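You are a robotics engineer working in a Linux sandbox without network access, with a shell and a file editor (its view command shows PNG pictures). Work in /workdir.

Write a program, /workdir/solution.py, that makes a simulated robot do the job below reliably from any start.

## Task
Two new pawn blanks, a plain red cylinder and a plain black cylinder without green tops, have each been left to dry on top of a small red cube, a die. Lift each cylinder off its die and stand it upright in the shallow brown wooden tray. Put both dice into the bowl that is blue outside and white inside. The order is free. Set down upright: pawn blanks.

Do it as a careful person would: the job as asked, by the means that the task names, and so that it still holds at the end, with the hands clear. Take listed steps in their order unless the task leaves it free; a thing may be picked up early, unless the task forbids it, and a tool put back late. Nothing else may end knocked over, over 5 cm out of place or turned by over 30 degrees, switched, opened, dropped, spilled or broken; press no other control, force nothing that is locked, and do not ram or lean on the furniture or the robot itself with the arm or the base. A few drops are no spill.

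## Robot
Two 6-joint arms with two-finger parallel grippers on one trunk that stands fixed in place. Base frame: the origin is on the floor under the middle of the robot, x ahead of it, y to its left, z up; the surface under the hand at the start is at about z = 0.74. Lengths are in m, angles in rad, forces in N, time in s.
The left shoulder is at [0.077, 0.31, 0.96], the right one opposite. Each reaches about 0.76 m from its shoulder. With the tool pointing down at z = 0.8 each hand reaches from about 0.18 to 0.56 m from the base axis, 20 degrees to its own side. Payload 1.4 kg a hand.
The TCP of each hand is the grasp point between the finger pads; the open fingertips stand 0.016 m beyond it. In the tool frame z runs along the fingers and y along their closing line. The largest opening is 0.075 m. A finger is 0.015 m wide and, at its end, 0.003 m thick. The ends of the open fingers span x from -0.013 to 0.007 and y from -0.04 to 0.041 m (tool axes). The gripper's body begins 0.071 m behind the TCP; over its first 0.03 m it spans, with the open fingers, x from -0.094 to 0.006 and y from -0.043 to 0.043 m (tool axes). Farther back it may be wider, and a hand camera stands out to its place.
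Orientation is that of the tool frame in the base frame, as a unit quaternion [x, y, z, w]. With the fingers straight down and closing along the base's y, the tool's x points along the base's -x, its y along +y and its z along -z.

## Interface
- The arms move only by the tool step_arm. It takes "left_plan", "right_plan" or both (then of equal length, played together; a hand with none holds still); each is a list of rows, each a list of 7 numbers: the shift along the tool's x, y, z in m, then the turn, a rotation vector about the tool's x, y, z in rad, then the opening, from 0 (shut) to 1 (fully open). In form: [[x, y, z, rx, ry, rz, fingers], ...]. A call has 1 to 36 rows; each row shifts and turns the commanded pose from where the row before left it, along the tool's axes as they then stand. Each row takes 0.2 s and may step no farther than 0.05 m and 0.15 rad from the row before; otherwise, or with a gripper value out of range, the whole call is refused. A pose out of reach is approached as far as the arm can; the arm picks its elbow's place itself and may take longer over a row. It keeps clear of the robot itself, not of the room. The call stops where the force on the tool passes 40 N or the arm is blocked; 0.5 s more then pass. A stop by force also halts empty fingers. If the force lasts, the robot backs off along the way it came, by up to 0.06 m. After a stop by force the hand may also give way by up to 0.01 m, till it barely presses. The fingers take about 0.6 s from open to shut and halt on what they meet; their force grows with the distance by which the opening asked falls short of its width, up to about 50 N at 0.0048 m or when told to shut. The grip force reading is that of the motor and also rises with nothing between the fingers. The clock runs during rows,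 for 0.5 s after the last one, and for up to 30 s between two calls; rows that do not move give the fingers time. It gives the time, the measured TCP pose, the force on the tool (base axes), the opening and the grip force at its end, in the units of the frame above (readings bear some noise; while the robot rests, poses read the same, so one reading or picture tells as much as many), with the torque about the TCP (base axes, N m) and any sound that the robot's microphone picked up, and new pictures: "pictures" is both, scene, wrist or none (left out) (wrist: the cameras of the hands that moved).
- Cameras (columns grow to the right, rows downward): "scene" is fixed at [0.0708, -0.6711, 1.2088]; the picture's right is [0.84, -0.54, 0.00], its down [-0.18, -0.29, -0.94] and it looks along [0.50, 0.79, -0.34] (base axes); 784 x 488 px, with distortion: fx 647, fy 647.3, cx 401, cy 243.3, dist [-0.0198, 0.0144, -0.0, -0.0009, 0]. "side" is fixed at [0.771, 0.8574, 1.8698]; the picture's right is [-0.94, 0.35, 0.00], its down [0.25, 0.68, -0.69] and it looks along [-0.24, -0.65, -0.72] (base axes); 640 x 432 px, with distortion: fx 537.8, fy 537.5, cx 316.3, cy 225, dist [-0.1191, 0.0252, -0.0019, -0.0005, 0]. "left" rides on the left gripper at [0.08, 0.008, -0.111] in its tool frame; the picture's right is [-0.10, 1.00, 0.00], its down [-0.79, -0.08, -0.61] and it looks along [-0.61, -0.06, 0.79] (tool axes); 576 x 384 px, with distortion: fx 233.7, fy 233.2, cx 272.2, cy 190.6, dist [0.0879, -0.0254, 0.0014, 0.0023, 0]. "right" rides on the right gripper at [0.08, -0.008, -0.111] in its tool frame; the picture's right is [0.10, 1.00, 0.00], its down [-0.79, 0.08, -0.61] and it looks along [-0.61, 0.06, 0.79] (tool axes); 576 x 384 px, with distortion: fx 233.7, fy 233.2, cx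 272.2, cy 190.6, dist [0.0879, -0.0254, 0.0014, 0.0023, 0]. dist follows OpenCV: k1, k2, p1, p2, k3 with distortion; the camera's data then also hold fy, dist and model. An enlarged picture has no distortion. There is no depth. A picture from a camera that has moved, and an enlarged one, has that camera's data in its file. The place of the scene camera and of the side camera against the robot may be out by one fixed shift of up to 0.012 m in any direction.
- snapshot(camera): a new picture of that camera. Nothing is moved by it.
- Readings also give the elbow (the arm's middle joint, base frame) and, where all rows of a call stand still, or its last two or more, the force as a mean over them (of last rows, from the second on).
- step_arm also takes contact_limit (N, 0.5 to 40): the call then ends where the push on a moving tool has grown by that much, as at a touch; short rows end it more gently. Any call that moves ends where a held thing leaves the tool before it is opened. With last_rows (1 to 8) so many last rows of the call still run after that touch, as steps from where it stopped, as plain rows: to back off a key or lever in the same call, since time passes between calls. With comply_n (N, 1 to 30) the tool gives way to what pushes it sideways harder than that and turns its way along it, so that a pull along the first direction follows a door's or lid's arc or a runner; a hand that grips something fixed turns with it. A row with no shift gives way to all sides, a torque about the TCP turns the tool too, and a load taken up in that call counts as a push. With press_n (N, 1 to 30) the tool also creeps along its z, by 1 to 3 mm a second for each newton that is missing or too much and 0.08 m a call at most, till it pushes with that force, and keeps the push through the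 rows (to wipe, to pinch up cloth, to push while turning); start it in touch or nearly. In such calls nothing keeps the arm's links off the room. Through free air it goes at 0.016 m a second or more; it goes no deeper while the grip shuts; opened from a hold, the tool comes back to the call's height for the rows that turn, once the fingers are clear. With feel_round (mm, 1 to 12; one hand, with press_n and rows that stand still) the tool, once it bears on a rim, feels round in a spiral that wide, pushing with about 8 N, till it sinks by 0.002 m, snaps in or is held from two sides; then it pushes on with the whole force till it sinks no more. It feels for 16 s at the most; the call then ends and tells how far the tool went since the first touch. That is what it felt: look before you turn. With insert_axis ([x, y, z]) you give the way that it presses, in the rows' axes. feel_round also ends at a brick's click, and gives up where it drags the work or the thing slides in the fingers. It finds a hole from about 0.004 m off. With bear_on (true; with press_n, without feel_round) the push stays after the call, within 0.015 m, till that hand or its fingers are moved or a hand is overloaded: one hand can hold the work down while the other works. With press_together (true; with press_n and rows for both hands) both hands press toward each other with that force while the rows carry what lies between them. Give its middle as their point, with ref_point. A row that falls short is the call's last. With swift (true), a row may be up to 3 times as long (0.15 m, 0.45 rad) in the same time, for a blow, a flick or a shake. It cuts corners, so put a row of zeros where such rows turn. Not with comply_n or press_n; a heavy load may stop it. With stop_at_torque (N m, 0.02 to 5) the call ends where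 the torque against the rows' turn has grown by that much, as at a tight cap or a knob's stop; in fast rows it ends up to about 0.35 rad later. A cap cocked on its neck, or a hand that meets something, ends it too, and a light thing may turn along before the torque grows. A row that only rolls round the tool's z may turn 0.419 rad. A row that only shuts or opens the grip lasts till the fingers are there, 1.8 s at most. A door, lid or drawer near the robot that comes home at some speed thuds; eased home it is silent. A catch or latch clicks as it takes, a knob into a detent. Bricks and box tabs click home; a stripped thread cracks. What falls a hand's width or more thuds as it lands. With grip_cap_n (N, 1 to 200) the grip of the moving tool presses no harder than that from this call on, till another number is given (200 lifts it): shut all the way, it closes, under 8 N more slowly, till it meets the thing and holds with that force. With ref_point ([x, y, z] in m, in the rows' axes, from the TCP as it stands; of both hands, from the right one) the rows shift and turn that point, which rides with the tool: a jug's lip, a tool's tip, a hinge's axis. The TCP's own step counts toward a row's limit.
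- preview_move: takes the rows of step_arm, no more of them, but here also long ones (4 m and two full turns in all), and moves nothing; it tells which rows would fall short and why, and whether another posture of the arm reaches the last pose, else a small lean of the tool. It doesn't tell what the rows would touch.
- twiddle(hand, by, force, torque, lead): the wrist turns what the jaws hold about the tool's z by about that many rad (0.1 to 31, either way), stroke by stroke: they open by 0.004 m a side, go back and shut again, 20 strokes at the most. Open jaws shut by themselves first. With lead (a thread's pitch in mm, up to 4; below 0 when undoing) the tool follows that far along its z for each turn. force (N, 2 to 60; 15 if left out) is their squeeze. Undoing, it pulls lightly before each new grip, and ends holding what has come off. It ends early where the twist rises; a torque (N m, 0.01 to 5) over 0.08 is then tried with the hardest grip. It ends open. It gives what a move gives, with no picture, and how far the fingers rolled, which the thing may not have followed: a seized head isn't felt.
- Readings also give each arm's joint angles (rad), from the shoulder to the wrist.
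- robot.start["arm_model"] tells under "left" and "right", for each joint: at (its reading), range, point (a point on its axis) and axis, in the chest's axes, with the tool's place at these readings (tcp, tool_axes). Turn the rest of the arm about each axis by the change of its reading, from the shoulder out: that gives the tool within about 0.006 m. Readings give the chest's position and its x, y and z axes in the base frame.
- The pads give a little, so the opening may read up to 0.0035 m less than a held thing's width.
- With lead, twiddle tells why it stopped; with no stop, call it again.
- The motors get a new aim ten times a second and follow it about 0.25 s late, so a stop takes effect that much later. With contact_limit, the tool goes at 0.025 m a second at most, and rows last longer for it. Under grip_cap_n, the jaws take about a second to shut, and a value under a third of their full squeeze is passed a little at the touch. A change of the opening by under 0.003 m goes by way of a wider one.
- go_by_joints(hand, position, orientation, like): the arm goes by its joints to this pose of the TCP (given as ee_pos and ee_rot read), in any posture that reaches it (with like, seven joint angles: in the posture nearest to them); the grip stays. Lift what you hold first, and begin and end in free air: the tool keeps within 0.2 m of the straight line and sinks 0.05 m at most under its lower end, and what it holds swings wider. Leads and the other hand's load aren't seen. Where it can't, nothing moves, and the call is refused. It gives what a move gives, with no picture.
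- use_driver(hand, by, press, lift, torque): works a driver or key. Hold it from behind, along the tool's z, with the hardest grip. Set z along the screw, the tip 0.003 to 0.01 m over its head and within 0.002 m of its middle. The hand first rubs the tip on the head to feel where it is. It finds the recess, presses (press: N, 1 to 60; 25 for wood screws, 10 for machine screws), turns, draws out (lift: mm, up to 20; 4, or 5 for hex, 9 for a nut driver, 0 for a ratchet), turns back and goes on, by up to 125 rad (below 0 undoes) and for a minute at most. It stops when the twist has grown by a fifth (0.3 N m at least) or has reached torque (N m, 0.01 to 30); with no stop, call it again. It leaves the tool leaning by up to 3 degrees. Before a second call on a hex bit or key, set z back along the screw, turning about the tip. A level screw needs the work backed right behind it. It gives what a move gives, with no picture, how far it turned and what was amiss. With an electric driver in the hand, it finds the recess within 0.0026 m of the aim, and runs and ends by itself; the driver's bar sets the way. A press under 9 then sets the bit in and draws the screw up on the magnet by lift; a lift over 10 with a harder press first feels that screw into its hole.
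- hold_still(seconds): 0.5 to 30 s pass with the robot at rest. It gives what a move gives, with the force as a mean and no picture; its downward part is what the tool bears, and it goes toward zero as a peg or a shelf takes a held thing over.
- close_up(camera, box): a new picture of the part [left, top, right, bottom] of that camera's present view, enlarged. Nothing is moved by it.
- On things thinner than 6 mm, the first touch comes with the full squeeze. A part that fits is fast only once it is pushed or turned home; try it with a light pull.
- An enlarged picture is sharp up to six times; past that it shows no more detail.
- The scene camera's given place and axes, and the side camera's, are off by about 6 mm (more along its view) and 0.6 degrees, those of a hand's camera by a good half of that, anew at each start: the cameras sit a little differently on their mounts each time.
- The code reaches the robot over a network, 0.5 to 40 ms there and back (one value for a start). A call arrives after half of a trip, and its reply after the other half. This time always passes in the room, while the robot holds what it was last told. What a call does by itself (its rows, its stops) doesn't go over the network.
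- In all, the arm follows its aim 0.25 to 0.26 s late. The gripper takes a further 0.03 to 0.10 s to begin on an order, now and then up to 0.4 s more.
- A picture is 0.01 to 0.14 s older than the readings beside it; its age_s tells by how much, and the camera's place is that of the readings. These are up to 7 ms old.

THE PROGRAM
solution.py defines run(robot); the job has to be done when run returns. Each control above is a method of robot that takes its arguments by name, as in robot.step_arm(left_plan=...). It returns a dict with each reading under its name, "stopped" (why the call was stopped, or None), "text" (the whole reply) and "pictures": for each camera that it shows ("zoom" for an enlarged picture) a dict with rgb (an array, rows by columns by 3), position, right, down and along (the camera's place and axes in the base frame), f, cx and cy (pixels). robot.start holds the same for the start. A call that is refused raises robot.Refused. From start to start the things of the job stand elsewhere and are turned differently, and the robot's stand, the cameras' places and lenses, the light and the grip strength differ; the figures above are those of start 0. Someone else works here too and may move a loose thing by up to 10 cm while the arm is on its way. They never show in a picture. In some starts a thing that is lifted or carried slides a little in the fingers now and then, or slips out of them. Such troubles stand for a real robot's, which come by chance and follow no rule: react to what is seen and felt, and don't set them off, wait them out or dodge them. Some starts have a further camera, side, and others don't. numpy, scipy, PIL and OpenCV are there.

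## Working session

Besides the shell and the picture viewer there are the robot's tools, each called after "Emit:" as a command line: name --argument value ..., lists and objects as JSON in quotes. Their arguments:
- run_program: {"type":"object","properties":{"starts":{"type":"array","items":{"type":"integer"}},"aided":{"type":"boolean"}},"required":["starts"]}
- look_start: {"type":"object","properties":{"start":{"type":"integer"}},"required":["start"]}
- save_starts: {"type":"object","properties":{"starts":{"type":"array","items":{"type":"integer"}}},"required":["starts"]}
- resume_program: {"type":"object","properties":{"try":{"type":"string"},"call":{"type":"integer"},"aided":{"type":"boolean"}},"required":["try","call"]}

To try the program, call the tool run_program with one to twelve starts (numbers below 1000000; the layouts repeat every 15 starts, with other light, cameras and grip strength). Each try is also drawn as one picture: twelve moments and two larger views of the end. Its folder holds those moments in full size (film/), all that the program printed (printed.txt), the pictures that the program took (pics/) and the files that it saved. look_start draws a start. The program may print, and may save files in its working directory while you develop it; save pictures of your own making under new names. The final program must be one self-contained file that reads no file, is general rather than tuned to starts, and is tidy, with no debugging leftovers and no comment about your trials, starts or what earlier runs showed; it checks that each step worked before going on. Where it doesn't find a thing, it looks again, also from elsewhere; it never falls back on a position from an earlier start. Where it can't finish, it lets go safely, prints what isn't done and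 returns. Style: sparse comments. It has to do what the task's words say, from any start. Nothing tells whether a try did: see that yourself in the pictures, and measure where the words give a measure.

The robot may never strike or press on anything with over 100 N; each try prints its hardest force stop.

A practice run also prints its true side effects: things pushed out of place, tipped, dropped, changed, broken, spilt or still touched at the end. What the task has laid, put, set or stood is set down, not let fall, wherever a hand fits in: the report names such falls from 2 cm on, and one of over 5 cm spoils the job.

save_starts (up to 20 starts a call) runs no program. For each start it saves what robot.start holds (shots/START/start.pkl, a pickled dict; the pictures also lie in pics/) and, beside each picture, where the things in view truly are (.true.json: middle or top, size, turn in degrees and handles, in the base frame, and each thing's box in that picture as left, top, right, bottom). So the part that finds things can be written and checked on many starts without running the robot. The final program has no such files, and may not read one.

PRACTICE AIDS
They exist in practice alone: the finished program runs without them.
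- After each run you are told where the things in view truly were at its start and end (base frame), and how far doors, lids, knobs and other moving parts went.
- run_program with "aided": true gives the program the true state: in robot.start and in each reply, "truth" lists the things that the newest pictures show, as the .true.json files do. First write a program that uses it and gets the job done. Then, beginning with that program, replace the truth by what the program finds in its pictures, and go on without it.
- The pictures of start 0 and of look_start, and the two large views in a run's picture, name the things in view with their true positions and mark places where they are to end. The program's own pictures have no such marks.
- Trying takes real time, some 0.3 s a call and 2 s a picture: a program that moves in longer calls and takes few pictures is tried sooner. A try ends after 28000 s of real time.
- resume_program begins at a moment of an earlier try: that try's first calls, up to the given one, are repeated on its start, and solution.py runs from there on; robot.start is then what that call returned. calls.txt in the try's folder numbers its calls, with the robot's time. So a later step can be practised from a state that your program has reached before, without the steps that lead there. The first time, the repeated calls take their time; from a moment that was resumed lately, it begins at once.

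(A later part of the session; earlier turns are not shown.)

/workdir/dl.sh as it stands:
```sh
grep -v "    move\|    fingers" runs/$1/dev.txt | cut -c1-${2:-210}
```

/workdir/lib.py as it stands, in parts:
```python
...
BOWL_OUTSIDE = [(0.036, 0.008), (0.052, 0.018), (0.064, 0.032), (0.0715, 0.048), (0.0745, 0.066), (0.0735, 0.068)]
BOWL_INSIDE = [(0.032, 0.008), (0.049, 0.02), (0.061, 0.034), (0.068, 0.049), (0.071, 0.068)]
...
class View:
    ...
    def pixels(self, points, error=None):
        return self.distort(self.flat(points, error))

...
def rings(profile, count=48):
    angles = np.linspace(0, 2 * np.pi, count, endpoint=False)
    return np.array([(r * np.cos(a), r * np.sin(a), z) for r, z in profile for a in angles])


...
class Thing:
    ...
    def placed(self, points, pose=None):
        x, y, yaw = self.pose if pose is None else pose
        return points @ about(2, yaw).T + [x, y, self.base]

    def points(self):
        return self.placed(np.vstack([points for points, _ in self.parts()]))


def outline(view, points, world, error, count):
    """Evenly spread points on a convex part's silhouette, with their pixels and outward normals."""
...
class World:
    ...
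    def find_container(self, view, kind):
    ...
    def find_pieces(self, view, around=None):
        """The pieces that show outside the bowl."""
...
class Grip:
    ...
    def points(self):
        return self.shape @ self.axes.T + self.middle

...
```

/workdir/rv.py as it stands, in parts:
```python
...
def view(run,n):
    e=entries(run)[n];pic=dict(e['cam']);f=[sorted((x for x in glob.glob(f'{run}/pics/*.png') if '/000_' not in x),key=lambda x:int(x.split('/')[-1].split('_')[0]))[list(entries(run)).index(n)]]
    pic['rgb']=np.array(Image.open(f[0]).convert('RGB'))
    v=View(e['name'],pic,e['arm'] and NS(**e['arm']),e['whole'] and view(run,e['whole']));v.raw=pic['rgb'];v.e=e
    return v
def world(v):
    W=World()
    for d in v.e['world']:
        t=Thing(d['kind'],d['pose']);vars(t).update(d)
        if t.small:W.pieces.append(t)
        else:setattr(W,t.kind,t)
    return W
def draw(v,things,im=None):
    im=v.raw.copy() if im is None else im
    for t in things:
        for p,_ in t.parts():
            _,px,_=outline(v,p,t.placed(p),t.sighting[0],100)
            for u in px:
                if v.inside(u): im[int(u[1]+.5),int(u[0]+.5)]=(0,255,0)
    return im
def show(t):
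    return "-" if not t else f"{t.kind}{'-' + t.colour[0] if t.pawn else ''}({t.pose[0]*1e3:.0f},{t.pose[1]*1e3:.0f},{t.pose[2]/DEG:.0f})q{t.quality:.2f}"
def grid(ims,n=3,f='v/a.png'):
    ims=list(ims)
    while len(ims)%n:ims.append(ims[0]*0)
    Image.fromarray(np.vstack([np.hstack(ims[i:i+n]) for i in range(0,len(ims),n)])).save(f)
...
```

```bash
cd /workdir && sh dl.sh 007_start0 190 | head -75
```

```text
  2   0.0 mount right True [-1.7  3.1 -0.9]
  4   0.0 mount left True [ 3.2  1.6 -3.6]
  8   6.3  examine 8 stacked-r(425,46,-7)q0.92 -> stacked-r(424,44,-6)q0.85
  9   6.3  examine 9 standing-b(428,-115,2)q0.84 -> stacked-b(418,-105,80)q0.78
  9   6.3 scan 7 left bowl(615,-189,-9)q0.66 tray(580,77,39)q0.98 stacked-r(424,44,-6)q0.85 stacked-b(418,-105,80)q0.78 d[-0.6 -0.3 -0.0] w[ 3.1 -0.9 -0.7]
  9   6.3 GRASP stacked-r(424,44,-6)q0.85 2.3 ('left', -35, 30, 0.046) 0.1s
 11   9.3 scan 11 left bowl(625,-189,14)q0.47 tray(583,78,38)q0.97 stacked-b(419,-104,2)q0.88 stacked-r(426,46,79)q0.84 d[-1.6 -0.7 -0.8] w[ 3.5 -0.3 -1.6]
 12   9.3  examine 12 stacked-r(426,46,79)q0.84 -> stacked-r(427,46,-6)q0.86
 12   9.3 GRASP stacked-r(427,46,-6)q0.86 2.3 ('left', -35, 30, 0.046) 0.1s
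 15  11.2  refine 15 True stacked-r(427,47,-6)q0.86 q0.84/1 change [-1.2  0.4  2.2] d[-0.8 -1.3 -2.7] w[ 3.5  0.9 -1.4]
 18  12.7  refine 18 True stacked-r(426,47,-11)q0.86 q0.87/1 change [-0.8 -0.3  1.2] d[-0.3 -1.5 -3.1] w[ 3.7  1.0 -1.4]
 25  18.2  in hand 25 met 0.94/1 w 17.2 middle [-0.1  0.2 10.3] change [-0.3  0.2 -0.1] upright 32.8 change 3.0
 25  18.2 DELIVER 0.4 tray standing (array([607.4,  97.0, 745.0]), -5, 33) 0.0s
 28  20.3  in hand 28 met 0.71/1 w 17.2 middle [ 0.1  0.3 10.0] change [ 0.1  0.1 -0.3] upright 32.8 change 0.0
 28  20.3 scan 27 left tray(584,85,38)q0.93 d[-0.8 -3.8 -1.9] w[ 3.2  0.8 -1.3]
 28  20.3 DELIVER 0.4 tray standing (array([608.7, 103.9, 745.0]), -5, 33) 0.0s
 35  27.8  touch rel. expected [4.8 1.0 2.1]
 40  33.1 scan 40 left bowl(616,-176,3)q0.51 tray(584,84,40)q0.92 standing-r(614,105,1)q0.98 d[ 1.0 -3.7 -0.6] w[ 3.2  0.9 -0.5]
 40  33.1 GRASP stacked-b(419,-104,2)q0.88 2.7 ('right', 29, 36, 0.046) 0.2s
 44  40.7  examine 44 lying-b(553,334,92)q0.56 ->
 44  40.7 scan 43 right bowl(623,-182,14)q0.81 tray(584,81,41)q0.90 stacked-b(425,-102,3)q0.79 die(427,47,-0)q0.66 d[-1.5  3.4  1.1] w[-1.5 -3.4  1.3]
 45  40.7  examine 45 stacked-b(425,-102,3)q0.79 -> stacked-b(427,-102,7)q0.77
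 45  40.7 GRASP stacked-b(427,-102,7)q0.77 2.3 ('right', 28, 36, 0.046) 0.1s
 48  42.8  refine 48 True stacked-b(427,-102,3)q0.77 q0.87/1 change [ 0.0  0.8 -1.3] d[-1.9  2.3  4.1] w[-1.9 -3.0  1.2]
 51  44.5  refine 51 True stacked-b(427,-103,5)q0.77 q0.91/1 change [0.4 0.1 0.3] d[-1.9  2.4  4.5] w[-1.9 -2.9  1.1]
 56  48.4  in hand 56 met 0.91/1 w 17.2 middle [-0.9  0.1  9.8] change [-1.7  0.1 -1.0] upright 37.2 change 1.4
 56  48.4 DELIVER 0.5 tray standing (array([560.9,  60.6, 745.0]), 36, 37) 0.0s
 59  50.6  in hand 59 met 0.86/1 w 17.2 middle [-2.0  0.1 12.1] change [-1.1  0.0  2.3] upright 40.6 change 3.3
 59  50.6 scan 58 right tray(585,83,40)q0.80 d[-1.3 -0.2  5.5] w[-1.9 -2.2  0.7]
 59  50.6 DELIVER 0.7 tray standing (array([561.6,  62.7, 745.0]), 36, 41) 0.0s
 68  59.8  touch rel. expected [1.6 3.2 2.3]
 73  65.5 scan 73 right tray(586,81,40)q0.79 standing-b(564,64,2)q0.94 d[-1.2  1.4  8.1] w[-1.9 -1.9  0.8]
 73  65.5 SETBACK the red pawn blank does not show where it was left
 75  66.8 scan 75 right tray(587,81,40)q0.80 standing-b(565,64,-5)q0.91 d[-1.8  1.0  8.4] w[-1.8 -1.8  0.8]
 77  69.6  count 77 0 0.00
 77  69.6 scan 77 right bowl(624,-182,20)q0.79 tray(587,78,39)q0.95 die(430,45,-2)q0.68 d[-1.2  1.8  3.0] w[-1.0 -2.8  1.0]
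 79  72.5 scan 79 right tray(587,79,39)q0.81 standing-b(565,63,2)q0.96 d[-0.4  0.1  7.3] w[-1.2 -2.0  0.9]
 81  75.0  count 81 0 0.00
 81  75.0 scan 81 right bowl(623,-172,24)q0.88 tray(590,80,40)q0.82 d[-1.5 -3.0  0.5] w[-1.7 -2.3  1.4]
 83  77.8  count 83 0 0.00
 83  77.8 scan 83 right bowl(625,-172,22)q0.86 tray(589,80,40)q0.88 die(428,-103,-2)q0.70 die(431,46,86)q0.59 d[-1.6 -0.4  2.2] w[-1.4 -2.7  1.1]
 85  79.8 scan 85 right bowl(622,-176,12)q0.50 die(428,-104,-0)q0.72 die(431,45,-3)q0.64 d[-1.6  0.3  0.2] w[-1.3 -2.2  1.1]
 87  82.0 scan 87 right bowl(618,-180,12)q0.55 tray(588,76,40)q0.84 die(428,-105,-1)q0.91 die(430,45,1)q0.76 d[0.7 2.3 1.7] w[-0.2 -2.5  1.8]
 90  88.7 scan 90 left bowl(619,-183,4)q0.62 tray(585,78,39)q0.97 die(429,45,83)q0.66 die(426,-105,87)q0.63 d[ 2.3 -1.5 -0.8] w[ 2.8  0.1 -0.2]
 92  90.6 scan 92 left tray(583,81,40)q0.98 die(429,45,88)q0.62 d[ 3.1 -3.0 -1.3] w[ 2.8  0.4 -0.2]
 94  92.8  count 94 0 0.00
 95  92.8  examine 95 standing-r(616,99,-2)q0.94 -> standing-r(616,99,-7)q0.89
 95  92.8 scan 94 left bowl(618,-181,5)q0.57 tray(585,81,39)q0.96 standing-b(563,64,-2)q0.98 standing-r(616,99,-7)q0.89 d[ 1.2 -3.3 -1.1] w[ 3.1 -0.0 -0.2]
 95  92.8 GRASP die(429,45,88)q0.62 3.6 ('right', -2, 30, 0.046) 0.2s
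 98 101.5 scan 98 right bowl(617,-175,15)q0.70 tray(585,81,39)q0.96 die(430,46,-1)q0.90 die(426,-104,-1)q0.75 d[ 0.1 -0.5  0.8] w[ 0.2 -2.0  1.2]
 99 101.5  examine 99 die(430,46,-1)q0.90 -> die(431,46,-2)q0.87
 99 101.5 GRASP die(431,46,-2)q0.87 3.2 ('right', -2, 30, 0.046) 0.0s
102 103.7  refine 102 True die(431,46,-1)q0.87 q0.91/1 change [-0.3 -1.3  1.9] d[-0.9 -0.5  4.3] w[-0.6 -1.1  1.1]
105 105.2  refine 105 True die(432,46,-0)q0.87 q0.87/1 change [ 1.7 -0.7  0.6] d[-2.0 -0.0  4.4] w[-1.1 -1.9  1.1]
114 112.1  in hand 114 met 0.60/2 w 14.8 middle [ 0.3 -0.0 14.2] change [-1.7 -0.0 -1.9] upright 30.5 change 0.3
114 112.1 DELIVER 0.5 bowl die (array([ 629.8, -172.2,  748.0]), 13, 30) 0.0s
117 115.2  in hand 117 met 0.90/1 w 14.8 middle [ 0.0 -0.2 14.7] change [-0.3 -0.1  0.5] upright 33.3 change 2.8
117 115.2  count 116 0 0.00
117 115.2 scan 116 right bowl(621,-171,18)q0.93 tray(587,80,40)q0.65 d[-3.6 -1.0  1.1] w[-2.1 -2.8  1.4]
117 115.2 DELIVER 0.5 bowl die (array([ 633.9, -168.0,  748.0]), 13, 33) 0.0s
126 123.7  touch rel. expected [ 2.3  0.7 -2.1]
132 129.3  count 132 1 0.49
132 129.3 scan 131 right bowl(621,-170,23)q0.89 tray(588,81,41)q0.82 die(638,-169,0)q0.00 d[-2.6 -1.9 -0.9] w[-1.9 -2.8  1.5]
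132 129.3 GRASP die(426,-104,-1)q0.75 4.3 ('right', -1, 30, 0.046) 0.2s
134 131.8 scan 134 right bowl(619,-172,21)q0.68 tray(587,80,38)q0.84 die(427,-102,-1)q0.85 d[ 0.5  1.0 -1.9] w[-0.4 -2.0  1.7]
135 131.8  examine 135 die(427,-102,-1)q0.85 -> die(428,-102,-1)q0.84
135 131.8 GRASP die(428,-102,-1)q0.84 3.9 ('right', -1, 30, 0.046) 0.1s
138 133.9  refine 138 True die(428,-102,-1)q0.84 q0.89/1 change [ 1.7 -1.1 -0.8] d[-1.9  0.3  5.4] w[-1.0 -0.9  1.6]
141 135.6  refine 141 True die(430,-102,-0)q0.84 q0.90/1 change [ 2.2 -0.3 -0.1] d[-3.2  0.5  6.1] w[-1.3 -1.7  1.5]
148 141.2  in hand 148 met 0.92/1 w 15.2 middle [-2.1  0.0 14.0] change [-2.5  0.0  0.2] upright 31.9 change 1.7
148 141.2 DELIVER 3.4 bowl die (array([ 606.6, -174.5,  748.0]), 13, 22) 0.1s
151 143.4  in hand 151 met 0.70/2 w 15.2 middle [-2.9 -0.3 15.5] change [-0.9 -0.3  1.5] upright 29.2 change -2.6
152 143.4  count 152 0 0.38
152 143.4 scan 150 right bowl(621,-171,21)q0.94 tray(588,78,41)q0.81 d[-2.6  1.0 -0.9] w[-2.2 -3.3  1.4]
152 143.4 DELIVER 0.3 bowl die (array([ 633.5, -168.1,  748.0]), 13, 29) 0.0s
```

```bash
cd /workdir && sh dl.sh 007_start6 190 | head -110
```

```text
  2   0.0 mount right True [ 3.5  5.8 -4.1]
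  4   0.0 mount left True [-7.1 -2.1  8.9]
  8   6.7  examine 8 stacked-r(483,108,4)q0.92 -> stacked-r(483,109,1)q0.85
  9   6.7  examine 9 lying-b(504,-52,149)q0.80 -> stacked-b(486,-42,85)q0.77
  9   6.7 scan 7 left bowl(663,-69,-13)q0.83 tray(731,144,93)q0.92 stacked-r(483,109,1)q0.85 stacked-b(486,-42,85)q0.77 d[ 0.5 -0.0 -0.4] w[-1.6 -0.5  0.0]
  9   6.7 GRASP stacked-r(483,109,1)q0.85 5.5 ('left', -24, 45, 0.046) 2.0s
 11  11.8 scan 11 left bowl(660,-72,-13)q0.49 tray(727,144,-87)q0.87 stacked-b(487,-43,6)q0.86 stacked-r(483,106,-5)q0.84 d[ 0.8  0.5 -0.0] w[-1.3 -0.6  0.5]
 12  11.8  examine 12 stacked-r(483,106,-5)q0.84 -> stacked-r(483,105,-0)q0.86
 12  11.8 GRASP stacked-r(483,105,-0)q0.86 4.9 ('left', -25, 45, 0.046) 0.9s
 15  15.1  refine 15 True stacked-r(482,105,-2)q0.86 q0.90/1 change [-1.1 -0.4 -2.4] d[1.4 0.9 3.7] w[-0.0 -0.2  0.4]
 18  16.8  refine 18 True stacked-r(483,104,-2)q0.86 q0.82/1 change [ 2.3 -1.8 -0.8] d[0.6 1.4 4.6] w[ 0.2 -0.0  0.4]
 27  23.8  in hand 27 met 0.91/1 w 17.2 middle [0.5 0.3 8.8] change [-0.1  0.3 -1.2] upright 47.3 change 2.4
 27  23.8 DELIVER 1.7 tray standing (array([726.4, 160.2, 745.0]), -12, 47) 0.0s
 30  26.2  in hand 30 met 0.79/1 w 17.2 middle [0.7 0.2 8.7] change [ 0.2 -0.2 -0.1] upright 47.3 change -0.0
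 30  26.2 scan 29 left tray(733,137,94)q0.92 d[-1.8  2.8  4.9] w[-0.1 -0.5  0.6]
 30  26.2 DELIVER 2.5 tray standing (array([732.3, 153.1, 745.0]), -12, 50) 0.0s
 39  34.6  touch rel. expected [ 4.4 -1.4  2.1]
 44  40.3 scan 44 left bowl(658,-77,8)q0.68 tray(733,138,93)q0.90 d[-0.7  2.8  3.8] w[-0.3 -0.2  0.7]
 44  40.3 SETBACK the red pawn blank does not show where it was left
 46  41.6 scan 46 left bowl(657,-78,10)q0.67 tray(733,138,93)q0.92 d[-0.4  3.0  3.9] w[-0.4 -0.2  0.5]
 48  44.9 scan 48 left bowl(659,-61,-15)q0.86 tray(733,140,91)q0.91 stacked-b(484,-43,77)q0.85 die(483,105,-1)q0.79 d[ 0.0 -0.3  1.8] w[-1.2 -0.1 -0.9]
 50  48.4 scan 50 left bowl(655,-76,-24)q0.66 tray(734,139,92)q0.89 d[0.1 3.1 4.5] w[-0.6 -0.4 -0.6]
 52  50.7 scan 52 left bowl(652,-76,-2)q0.69 tray(732,138,92)q0.87 d[1.7 2.9 2.4] w[-0.7 -0.3 -0.7]
 55  58.2  count 55 0 0.00
 55  58.2 scan 55 right bowl(655,-75,5)q0.87 tray(733,137,90)q0.78 stacked-b(481,-43,5)q0.87 d[-2.3 -0.9 -3.1] w[-1.2  3.4  0.5]
 57  60.2  count 57 0 0.00
 57  60.2 scan 57 right bowl(652,-77,16)q0.83 die(482,105,-0)q0.65 d[ 0.1  0.2 -2.9] w[-1.2  3.1  0.5]
 59  62.3  count 59 0 0.00
 60  62.3  examine 60 standing-b(486,-42,5)q0.86 -> stacked-b(479,-42,-2)q0.63
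 60  62.3 scan 59 right bowl(650,-75,0)q0.90 stacked-b(479,-42,-2)q0.63 die(480,106,86)q0.56 d[ 0.9 -0.5 -1.9] w[-2.4  2.0  0.5]
 63  69.1 scan 63 left bowl(653,-76,-6)q0.66 tray(731,138,91)q0.92 stacked-b(480,-43,-3)q0.93 die(481,106,0)q0.78 d[-0.4  1.6  3.8] w[-1.3 -1.0 -1.3]
 65  71.1 scan 65 left tray(733,137,89)q0.89 stacked-b(480,-43,1)q0.91 die(481,107,-3)q0.77 d[-1.5  1.3  3.9] w[-0.5 -1.2 -1.2]
 67  73.4  count 67 0 0.00
 67  73.4 scan 67 left bowl(654,-76,-2)q0.88 tray(733,136,91)q0.88 d[-0.8  1.5  1.0] w[-1.2 -0.7 -1.1]
 69  76.6 scan 69 left bowl(657,-78,-0)q0.72 tray(731,138,91)q0.98 stacked-b(481,-44,3)q0.95 die(481,105,-1)q0.68 d[-0.6  1.3 -0.1] w[-1.1 -2.2 -1.1]
 73  80.5  examine 73 standing-b(495,-37,-2)q0.86 -> stacked-b(481,-46,9)q0.84
 73  80.5 scan 72 right bowl(665,-77,11)q0.88 tray(732,134,92)q0.96 stacked-b(481,-46,9)q0.84 d[-1.1  0.2  0.2] w[-0.2  3.1  1.5]
 75  82.8  count 75 0 0.00
 75  82.8 scan 75 scene bowl(657,-79,4)q0.78 tray(738,132,91)q0.95 stacked-b(482,-46,-3)q0.91 d[0.3 1.5 4.0] w[0.4 0.4 0.0]
 76  82.8  count 76 0 0.00
 77  82.8  examine 77 standing-r(741,152,-1)q0.96 -> standing-r(741,152,-19)q0.91
 78  82.8  examine 78 standing-b(486,-69,-1)q0.90 -> stacked-b(484,-47,-2)q0.88
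 78  82.8 scan 76 side bowl(652,-82,10)q0.65 tray(737,132,91)q0.85 standing-r(741,152,-19)q0.91 stacked-b(484,-47,-2)q0.88 die(483,102,3)q0.70 d[ 2.8  2.3 -3.8] w[0.0 0.0 0.3]
 78  82.8 GRASP stacked-b(484,-47,-2)q0.88 14.0 ('right', 31, 30, 0.046) 2.8s
 80  90.9 scan 80 right bowl(649,-74,4)q0.63 tray(735,134,91)q0.87 stacked-b(482,-45,-0)q0.77 die(482,105,-0)q0.72 d[ 2.4 -3.4 -4.2] w[-1.4  3.1  0.1]
 81  90.9  examine 81 stacked-b(482,-45,-0)q0.77 -> stacked-b(481,-44,-0)q0.69
 81  90.9 GRASP stacked-b(481,-44,-0)q0.69 14.0 ('right', 31, 30, 0.046) 1.4s
 84  94.1  refine 84 True stacked-b(480,-45,3)q0.69 q0.87/1 change [-0.4 -2.6  3.9] d[ 4.7 -1.0 -7.9] w[-2.6  2.7  0.2]
 87  95.5  refine 87 True stacked-b(480,-45,4)q0.69 q0.88/1 change [ 0.5  0.8 -0.1] d[ 4.7 -1.0 -7.3] w[-2.8  3.1  0.2]
 92  99.6  in hand 92 met 0.92/1 w 17.2 middle [-0.9 -0.2  9.4] change [-1.3 -0.2 -0.1] upright 31.6 change 1.6
 92  99.6 DELIVER 12.0 table standing (array([ 390.0, -120.0,  740.0]), 29, 32) 0.1s
 95 101.3  in hand 95 met 0.92/1 w 17.2 middle [-0.8 -0.0  9.4] change [0.2 0.2 0.0] upright 31.7 change 0.1
 95 101.3 scan 94 right tray(735,133,88)q0.54 d[ 2.4  0.2 -4.6] w[-2.5  3.1  0.7]
 95 101.3 DELIVER 12.0 table standing (array([ 390.0, -120.0,  740.0]), 29, 32) 0.1s
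101 107.4  touch rel. expected [3.7 2.0 4.2]
106 113.0 scan 106 right bowl(650,-73,2)q0.52 die(479,-45,-0)q0.64 standing-b(394,-118,-5)q0.46 d[ 0.1 -0.1 -2.7] w[-2.2  3.1  0.5]
106 113.0 GRASP standing-b(394,-118,-5)q0.46 12.1 ('left', -51, 42, 0.046) 2.7s
109 123.7 scan 109 left bowl(653,-74,-9)q0.68 standing-b(395,-118,-4)q0.98 die(479,-45,90)q0.90 d[-1.3  0.7 -2.4] w[-1.2 -0.2 -0.6]
110 123.7  examine 110 standing-b(395,-118,-4)q0.98 -> standing-b(397,-118,2)q0.62
110 123.7 GRASP standing-b(397,-118,2)q0.62 8.6 ('left', -51, 48, 0.046) 1.2s
113 127.3  refine 113 True standing-b(398,-119,-3)q0.62 q0.94/1 change [ 1.0 -1.7 -4.9] d[-2.3  1.4  1.7] w[-0.8 -0.8 -0.6]
116 128.9  refine 116 True standing-b(398,-119,-3)q0.62 q0.90/1 change [0.3 0.5 0.4] d[-2.2  0.8  1.4] w[-0.6 -0.8 -0.5]
125 136.6  in hand 125 met 0.95/1 w 17.2 middle [1.7 0.1 9.0] change [-1.4  0.1  0.8] upright 49.6 change 1.1
125 136.6 DELIVER 6.2 tray standing (array([722.2, 102.1, 745.0]), -17, 53) 0.1s
128 140.0  in hand 128 met 0.73/1 w 17.2 middle [1.8 0.1 9.7] change [0.2 0.0 0.7] upright 49.6 change 0.1
128 140.0 scan 127 left tray(734,133,92)q0.92 d[-0.7  0.0  4.9] w[ 0.2 -0.4 -0.5]
128 140.0 DELIVER 5.3 tray standing (array([723.8, 102.0, 745.0]), -2, 53) 0.1s
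135 147.6  touch rel. expected [ 4.7 -0.9  2.2]
140 154.0 scan 140 left bowl(655,-77,-12)q0.61 tray(736,135,92)q0.90 d[-2.0  1.0  4.4] w[-0.4 -0.2 -0.7]
140 154.0 SETBACK the red pawn blank does not show where it was left
142 155.3 scan 142 left bowl(653,-78,-2)q0.70 tray(736,136,93)q0.91 d[-1.8  0.8  4.8] w[-0.5 -0.2 -0.5]
144 158.7 scan 144 left bowl(664,-72,2)q0.85 tray(737,137,93)q0.90 die(482,105,3)q0.77 die(482,-45,-2)q0.70 d[-1.0 -0.7  1.0] w[-1.6 -0.3 -0.8]
146 162.2 scan 146 left bowl(657,-79,2)q0.66 tray(738,136,93)q0.90 d[0.1 1.3 3.9] w[-0.8 -0.4 -0.4]
148 164.6  count 148 0 0.00
148 164.6 scan 148 left bowl(653,-77,2)q0.69 tray(736,136,92)q0.91 d[1.9 0.9 1.6] w[-0.7 -0.4 -0.5]
151 172.1  count 151 0 0.00
151 172.1 scan 151 right bowl(654,-76,-1)q0.85 tray(735,131,91)q0.89 die(481,-45,2)q0.60 d[-0.4 -0.8 -3.4] w[-1.6  3.3  0.6]
153 174.1  count 153 0 0.00
153 174.1 scan 153 right bowl(652,-77,11)q0.82 die(482,103,87)q0.65 die(480,-46,85)q0.64 d[ 0.9  0.0 -3.2] w[-1.6  3.2  0.5]
155 176.2  count 155 0 0.00
155 176.2 scan 155 right bowl(650,-75,11)q0.90 die(479,-44,87)q0.86 d[ 1.4 -0.7 -1.8] w[-2.4  2.1  0.4]
158 182.8 scan 158 left bowl(658,-74,-3)q0.64 tray(735,135,92)q0.92 die(482,103,-2)q0.68 die(480,-45,85)q0.62 d[-0.1  0.1  3.7] w[-1.5 -0.9 -1.1]
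160 184.9 scan 160 left tray(734,135,91)q0.87 die(481,104,-3)q0.79 die(480,-45,1)q0.70 d[ 0.3 -0.1  2.1] w[-1.2 -0.8 -1.0]
162 187.1  count 162 0 0.00
162 187.1 scan 162 left bowl(657,-75,-0)q0.89 tray(737,136,92)q0.90 die(482,-45,1)q0.77 d[-0.4 -0.2  2.8] w[-1.1 -0.5 -0.8]
164 190.3 scan 164 left bowl(659,-78,2)q0.74 tray(736,138,93)q0.98 die(483,-46,1)q0.62 d[-0.3  0.5  1.1] w[-1.2 -2.1 -0.8]
167 194.2 scan 167 right bowl(664,-80,4)q0.88 tray(736,132,93)q0.96 d[ 0.6  1.1 -0.4] w[-0.3  3.1  1.6]
169 196.4  count 169 0 0.00
169 196.4 scan 169 scene bowl(655,-80,21)q0.77 tray(742,129,91)q0.96 d[0.5 0.8 4.7] w[0.3 0.5 0.0]
170 196.4  count 170 0 0.00
171 196.4  examine 171 standing-r(744,149,1)q0.95 -> standing-r(744,150,-20)q0.89
171 196.4 scan 170 side bowl(651,-83,31)q0.65 tray(740,129,91)q0.85 standing-b(733,99,2)q1.00 standing-r(744,150,-20)q0.89 die(483,100,3)q0.70 d[ 2.5  1.8 -3.1] w[0.0 0.0 0.2]
171 196.4 GRASP die(483,-46,1)q0.62 3.2 ('right', 1, 30, 0.046) 0.2s
173 201.5 scan 173 right bowl(655,-73,34)q0.73 tray(759,165,2)q0.95 die(480,-45,0)q0.94 die(480,104,-1)q0.66 d[-2.6 -2.6 -1.3] w[-2.3  3.0  1.1]
174 201.5  examine 174 die(480,-45,0)q0.94 -> die(478,-44,90)q0.87
174 201.5 GRASP die(478,-44,90)q0.87 3.3 ('right', 0, 30, 0.046) 0.1s
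174 201.5 GRASP die(478,-44,90)q0.87 3.3 ('right', 0, 30, 0.046) 0.2s
176 203.3 scan 176 right bowl(658,-72,37)q0.67 tray(759,168,3)q0.95 die(477,-43,-1)q0.92 die(477,108,0)q0.61 d[-1.8 -3.6 -1.2] w[-2.1  3.2  1.3]
177 203.3  examine 177 die(477,-43,-1)q0.92 -> die(477,-43,90)q0.86
177 203.3 GRASP die(477,-43,90)q0.86 3.4 ('right', 0, 30, 0.046) 0.1s
180 205.5  refine 180 True die(477,-43,90)q0.86 q0.91/1 change [-1.8 -1.0  4.2] d[-0.2 -3.0 -5.8] w[-2.2  3.0  1.2]
183 206.9  refine 183 True die(478,-43,91)q0.86 q0.88/1 change [ 1.7 -0.9  0.3] d[-1.0 -2.4 -5.5] w[-2.6  2.3  1.1]
188 211.0  in hand 188 met 0.94/1 w 14.9 middle [ 1.0 -0.0 14.0] change [ 0.3 -0.0 -0.3] upright 32.3 change 2.2
188 211.0 DELIVER 1.2 bowl die (array([669.7, -67.3, 748.0]), 21, 38) 0.1s
191 213.3  in hand 191 met 0.59/2 w 14.9 middle [ 1.6  0.0 14.0] change [0.6 0.1 0.1] upright 31.1 change -1.2
191 213.3  count 190 0 0.00
192 213.3  examine 192 standing-b(733,116,7)q0.66 -> standing-b(728,112,-10)q0.82 standing-r(736,154,3)q0.62
192 213.3 scan 190 right bowl(653,-74,37)q0.88 tray(760,159,181)q0.45 standing-b(728,112,-10)q0.82 d[  3.4   2.5 -13.6] w[-2.4  2.6  1.6]
192 213.3 DELIVER 0.8 bowl die (array([664.7, -69.4, 748.0]), 21, 38) 0.0s
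203 224.3  touch rel. expected [ 4.4  1.8 -2.9]
```

```bash
cd /workdir && cat > dbg8.py <<'EOF'
from rv import *
import sys
ims=[]
for a in sys.argv[1:]:
    r,n=a.split(':');v=view('runs/'+r,int(n));W=world(v)
    ts=[t for t in (W.find_container(v,k) for k in('bowl','tray')) if t] if v.e['whole'] is None else []
    ts+=W.find_pieces(v)
    print(a,*map(show,ts))
    im=cv2.resize(draw(v,ts),(576,384));cv2.putText(im,a,(4,20),0,.6,(0,255,255),2);ims.append(im)
grid(ims)
EOF
python3 dbg8.py 007_start0:7 007_start0:73 007_start0:132 007_start0:152 007_start0:44 007_start0:85 007_start6:44 007_start6:173 007_start6:106
```

```text
007_start0:7 bowl(615,-189,-9)q0.66 tray(580,77,39)q0.98 stacked-r(425,46,-7)q0.92 standing-b(428,-115,2)q0.84
007_start0:73 tray(586,81,40)q0.79 standing-b(564,64,2)q0.94 die(617,102,36)q0.82
007_start0:132
007_start0:152
007_start0:44
007_start0:85 bowl(622,-176,12)q0.50 die(428,-104,-0)q0.72 die(431,45,-3)q0.64
007_start6:44 bowl(658,-77,8)q0.68 tray(733,138,93)q0.90 standing-r(737,154,3)q0.99
007_start6:173 bowl(655,-73,34)q0.73 tray(759,165,2)q0.95 die(480,-45,0)q0.94 die(480,104,-1)q0.66
007_start6:106 bowl(650,-73,2)q0.52 die(479,-45,-0)q0.64 standing-b(394,-118,-5)q0.46
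```

View /workdir/v/a.png

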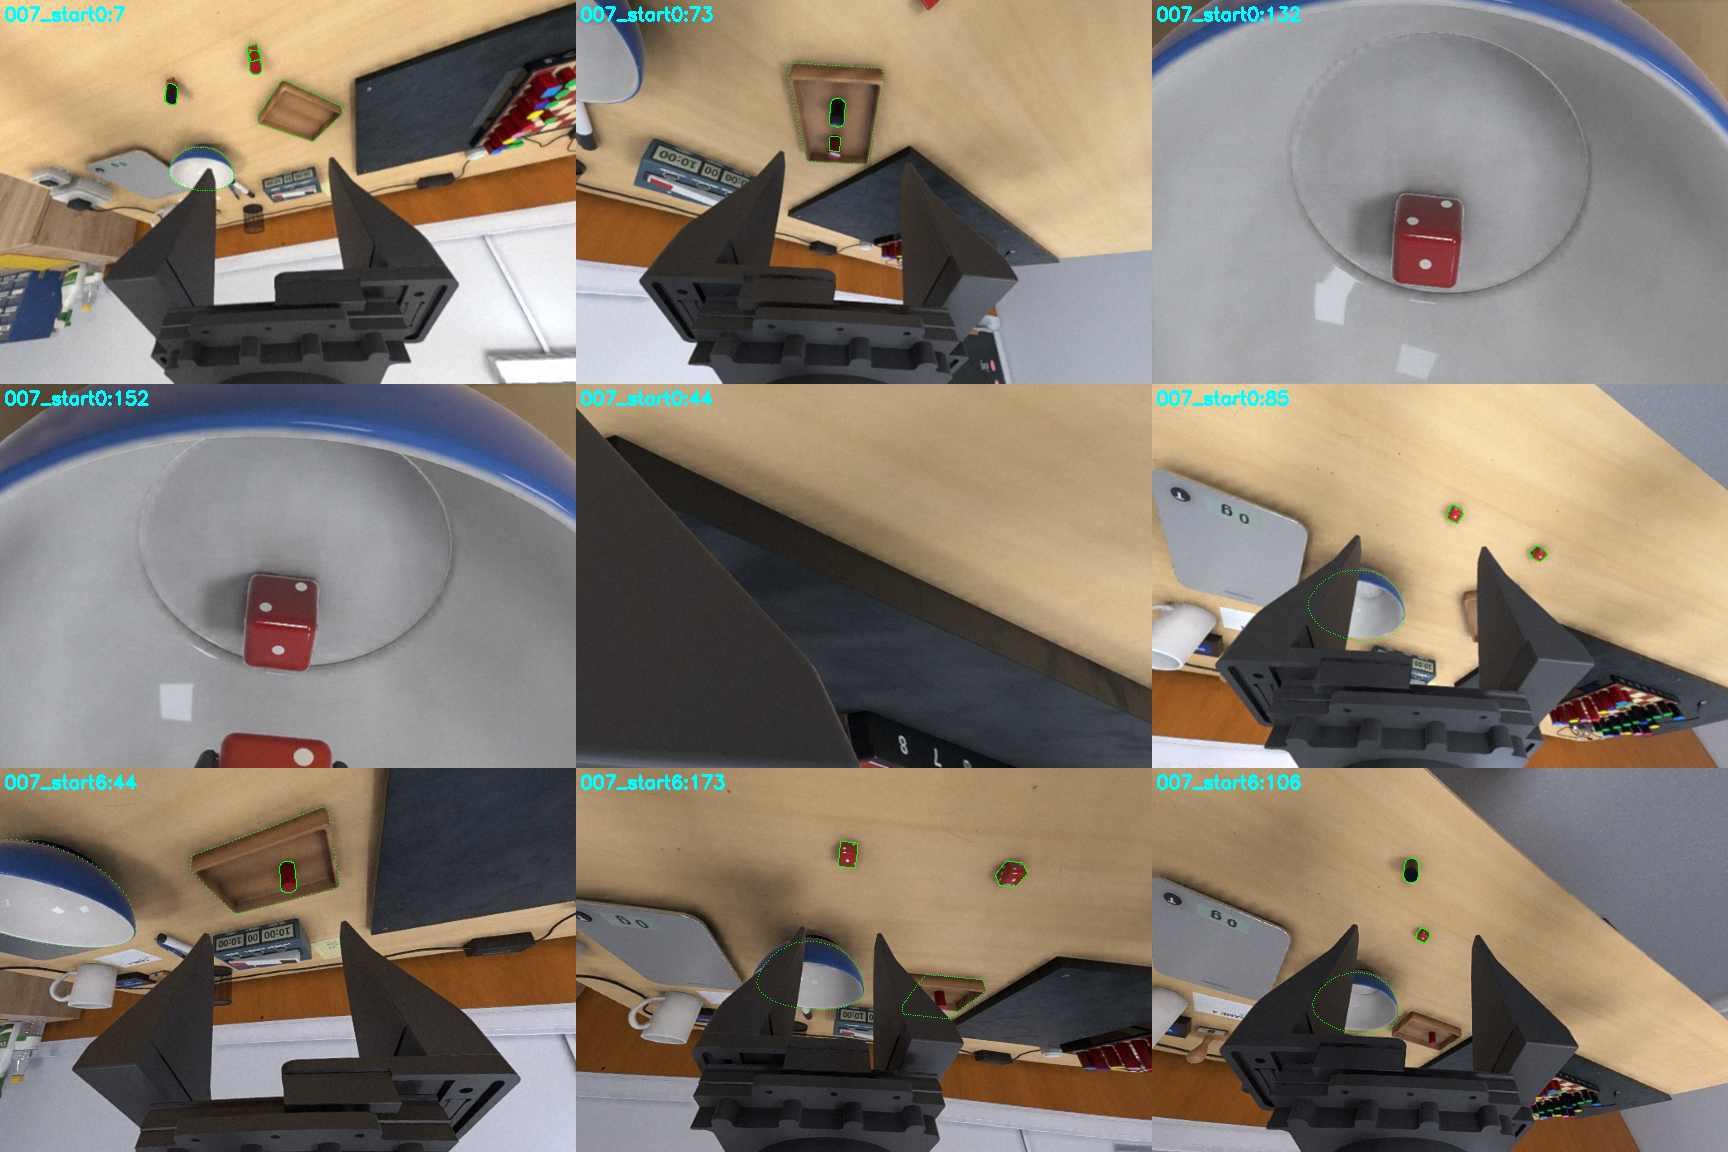

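```bash
cd /workdir && cat > dbg9.py <<'EOF'
from rv import *
import sys
ims=[]
for a in sys.argv[1:]:
    r,n=a.split(':');v=view('runs/'+r,int(n));W=world(v)
    t=W.find_container(v,'bowl');print(a,show(t),t.sighting[0]*1e3)
    px=v.pixels(t.points());lo=np.maximum(px.min(0)-15,0).astype(int);hi=np.minimum(px.max(0)+15,v.size).astype(int)
    k=min(600/(hi-lo)[0],420/(hi-lo)[1])
    im=cv2.resize(v.raw[lo[1]:hi[1],lo[0]:hi[0]],None,fx=k,fy=k,interpolation=cv2.INTER_CUBIC)
    pts=t.points();_,px,_=outline(v,pts,pts,v.error,80)
    for u in px: cv2.circle(im,tuple(((u-lo+.5)*k).astype(int)),1,(0,255,0),-1)
    for u in v.pixels(t.placed(rings([BOWL_OUTSIDE[-1]]))): cv2.circle(im,tuple(((u-lo+.5)*k).astype(int)),1,(255,0,0),-1)
    for u in v.pixels(t.placed(rings([BOWL_INSIDE[0]]))): cv2.circle(im,tuple(((u-lo+.5)*k).astype(int)),1,(255,255,0),-1)
    o=np.zeros((420,600,3),np.uint8);o[:im.shape[0],:im.shape[1]]=im[:420,:600];ims.append(o)
grid(ims)
EOF
python3 dbg9.py 006_start10:41 006_start10:105 006_start0:19 007_start6:44 007_start6:75 007_start0:116 007_start0:131 007_start0:43 007_start0:11
```

```text
006_start10:41 bowl(543,-8,5)q0.83 [ 6.56311015 -2.78922639 -2.23396201 -5.6277737  21.66825846 16.23397144]
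006_start10:105 bowl(549,-8,118)q0.83 [13.13767758 -4.06454943 -4.33839652 -2.47487613 13.56840376 39.47215502]
006_start0:19 bowl(618,-165,-4)q0.87 [ -7.51040362  -0.29889689  -5.54683561 -24.02353105 -89.0674523
  46.90655184]
007_start6:44 bowl(658,-77,8)q0.68 [-0.78512005  2.7671655   3.95490585 -1.11990012 -7.99731648 12.98999094]
007_start6:75 bowl(657,-79,4)q0.78 [ 2.42863814  0.57550171  2.65252556  8.49554051  4.30697823 -1.7319421 ]
007_start0:116 bowl(621,-171,18)q0.89 [ -2.68183481  -1.7802097    0.97727134 -31.80087056 -51.27161125
  16.51429921]
007_start0:131 bowl(621,-170,23)q0.89 [ -2.03468751  -1.23983229  -0.93617081 -32.01998262 -45.59051878
  22.38058646]
007_start0:43 bowl(623,-182,14)q0.81 [ -1.20309522  -0.10743942   0.29089702 -29.32861342 -60.56592812
  -6.75692124]
007_start0:11 bowl(625,-189,14)q0.47 [ -1.73524835  -0.16914294  -0.97632324  54.07375259 -10.14040836
 -25.89722673]
```

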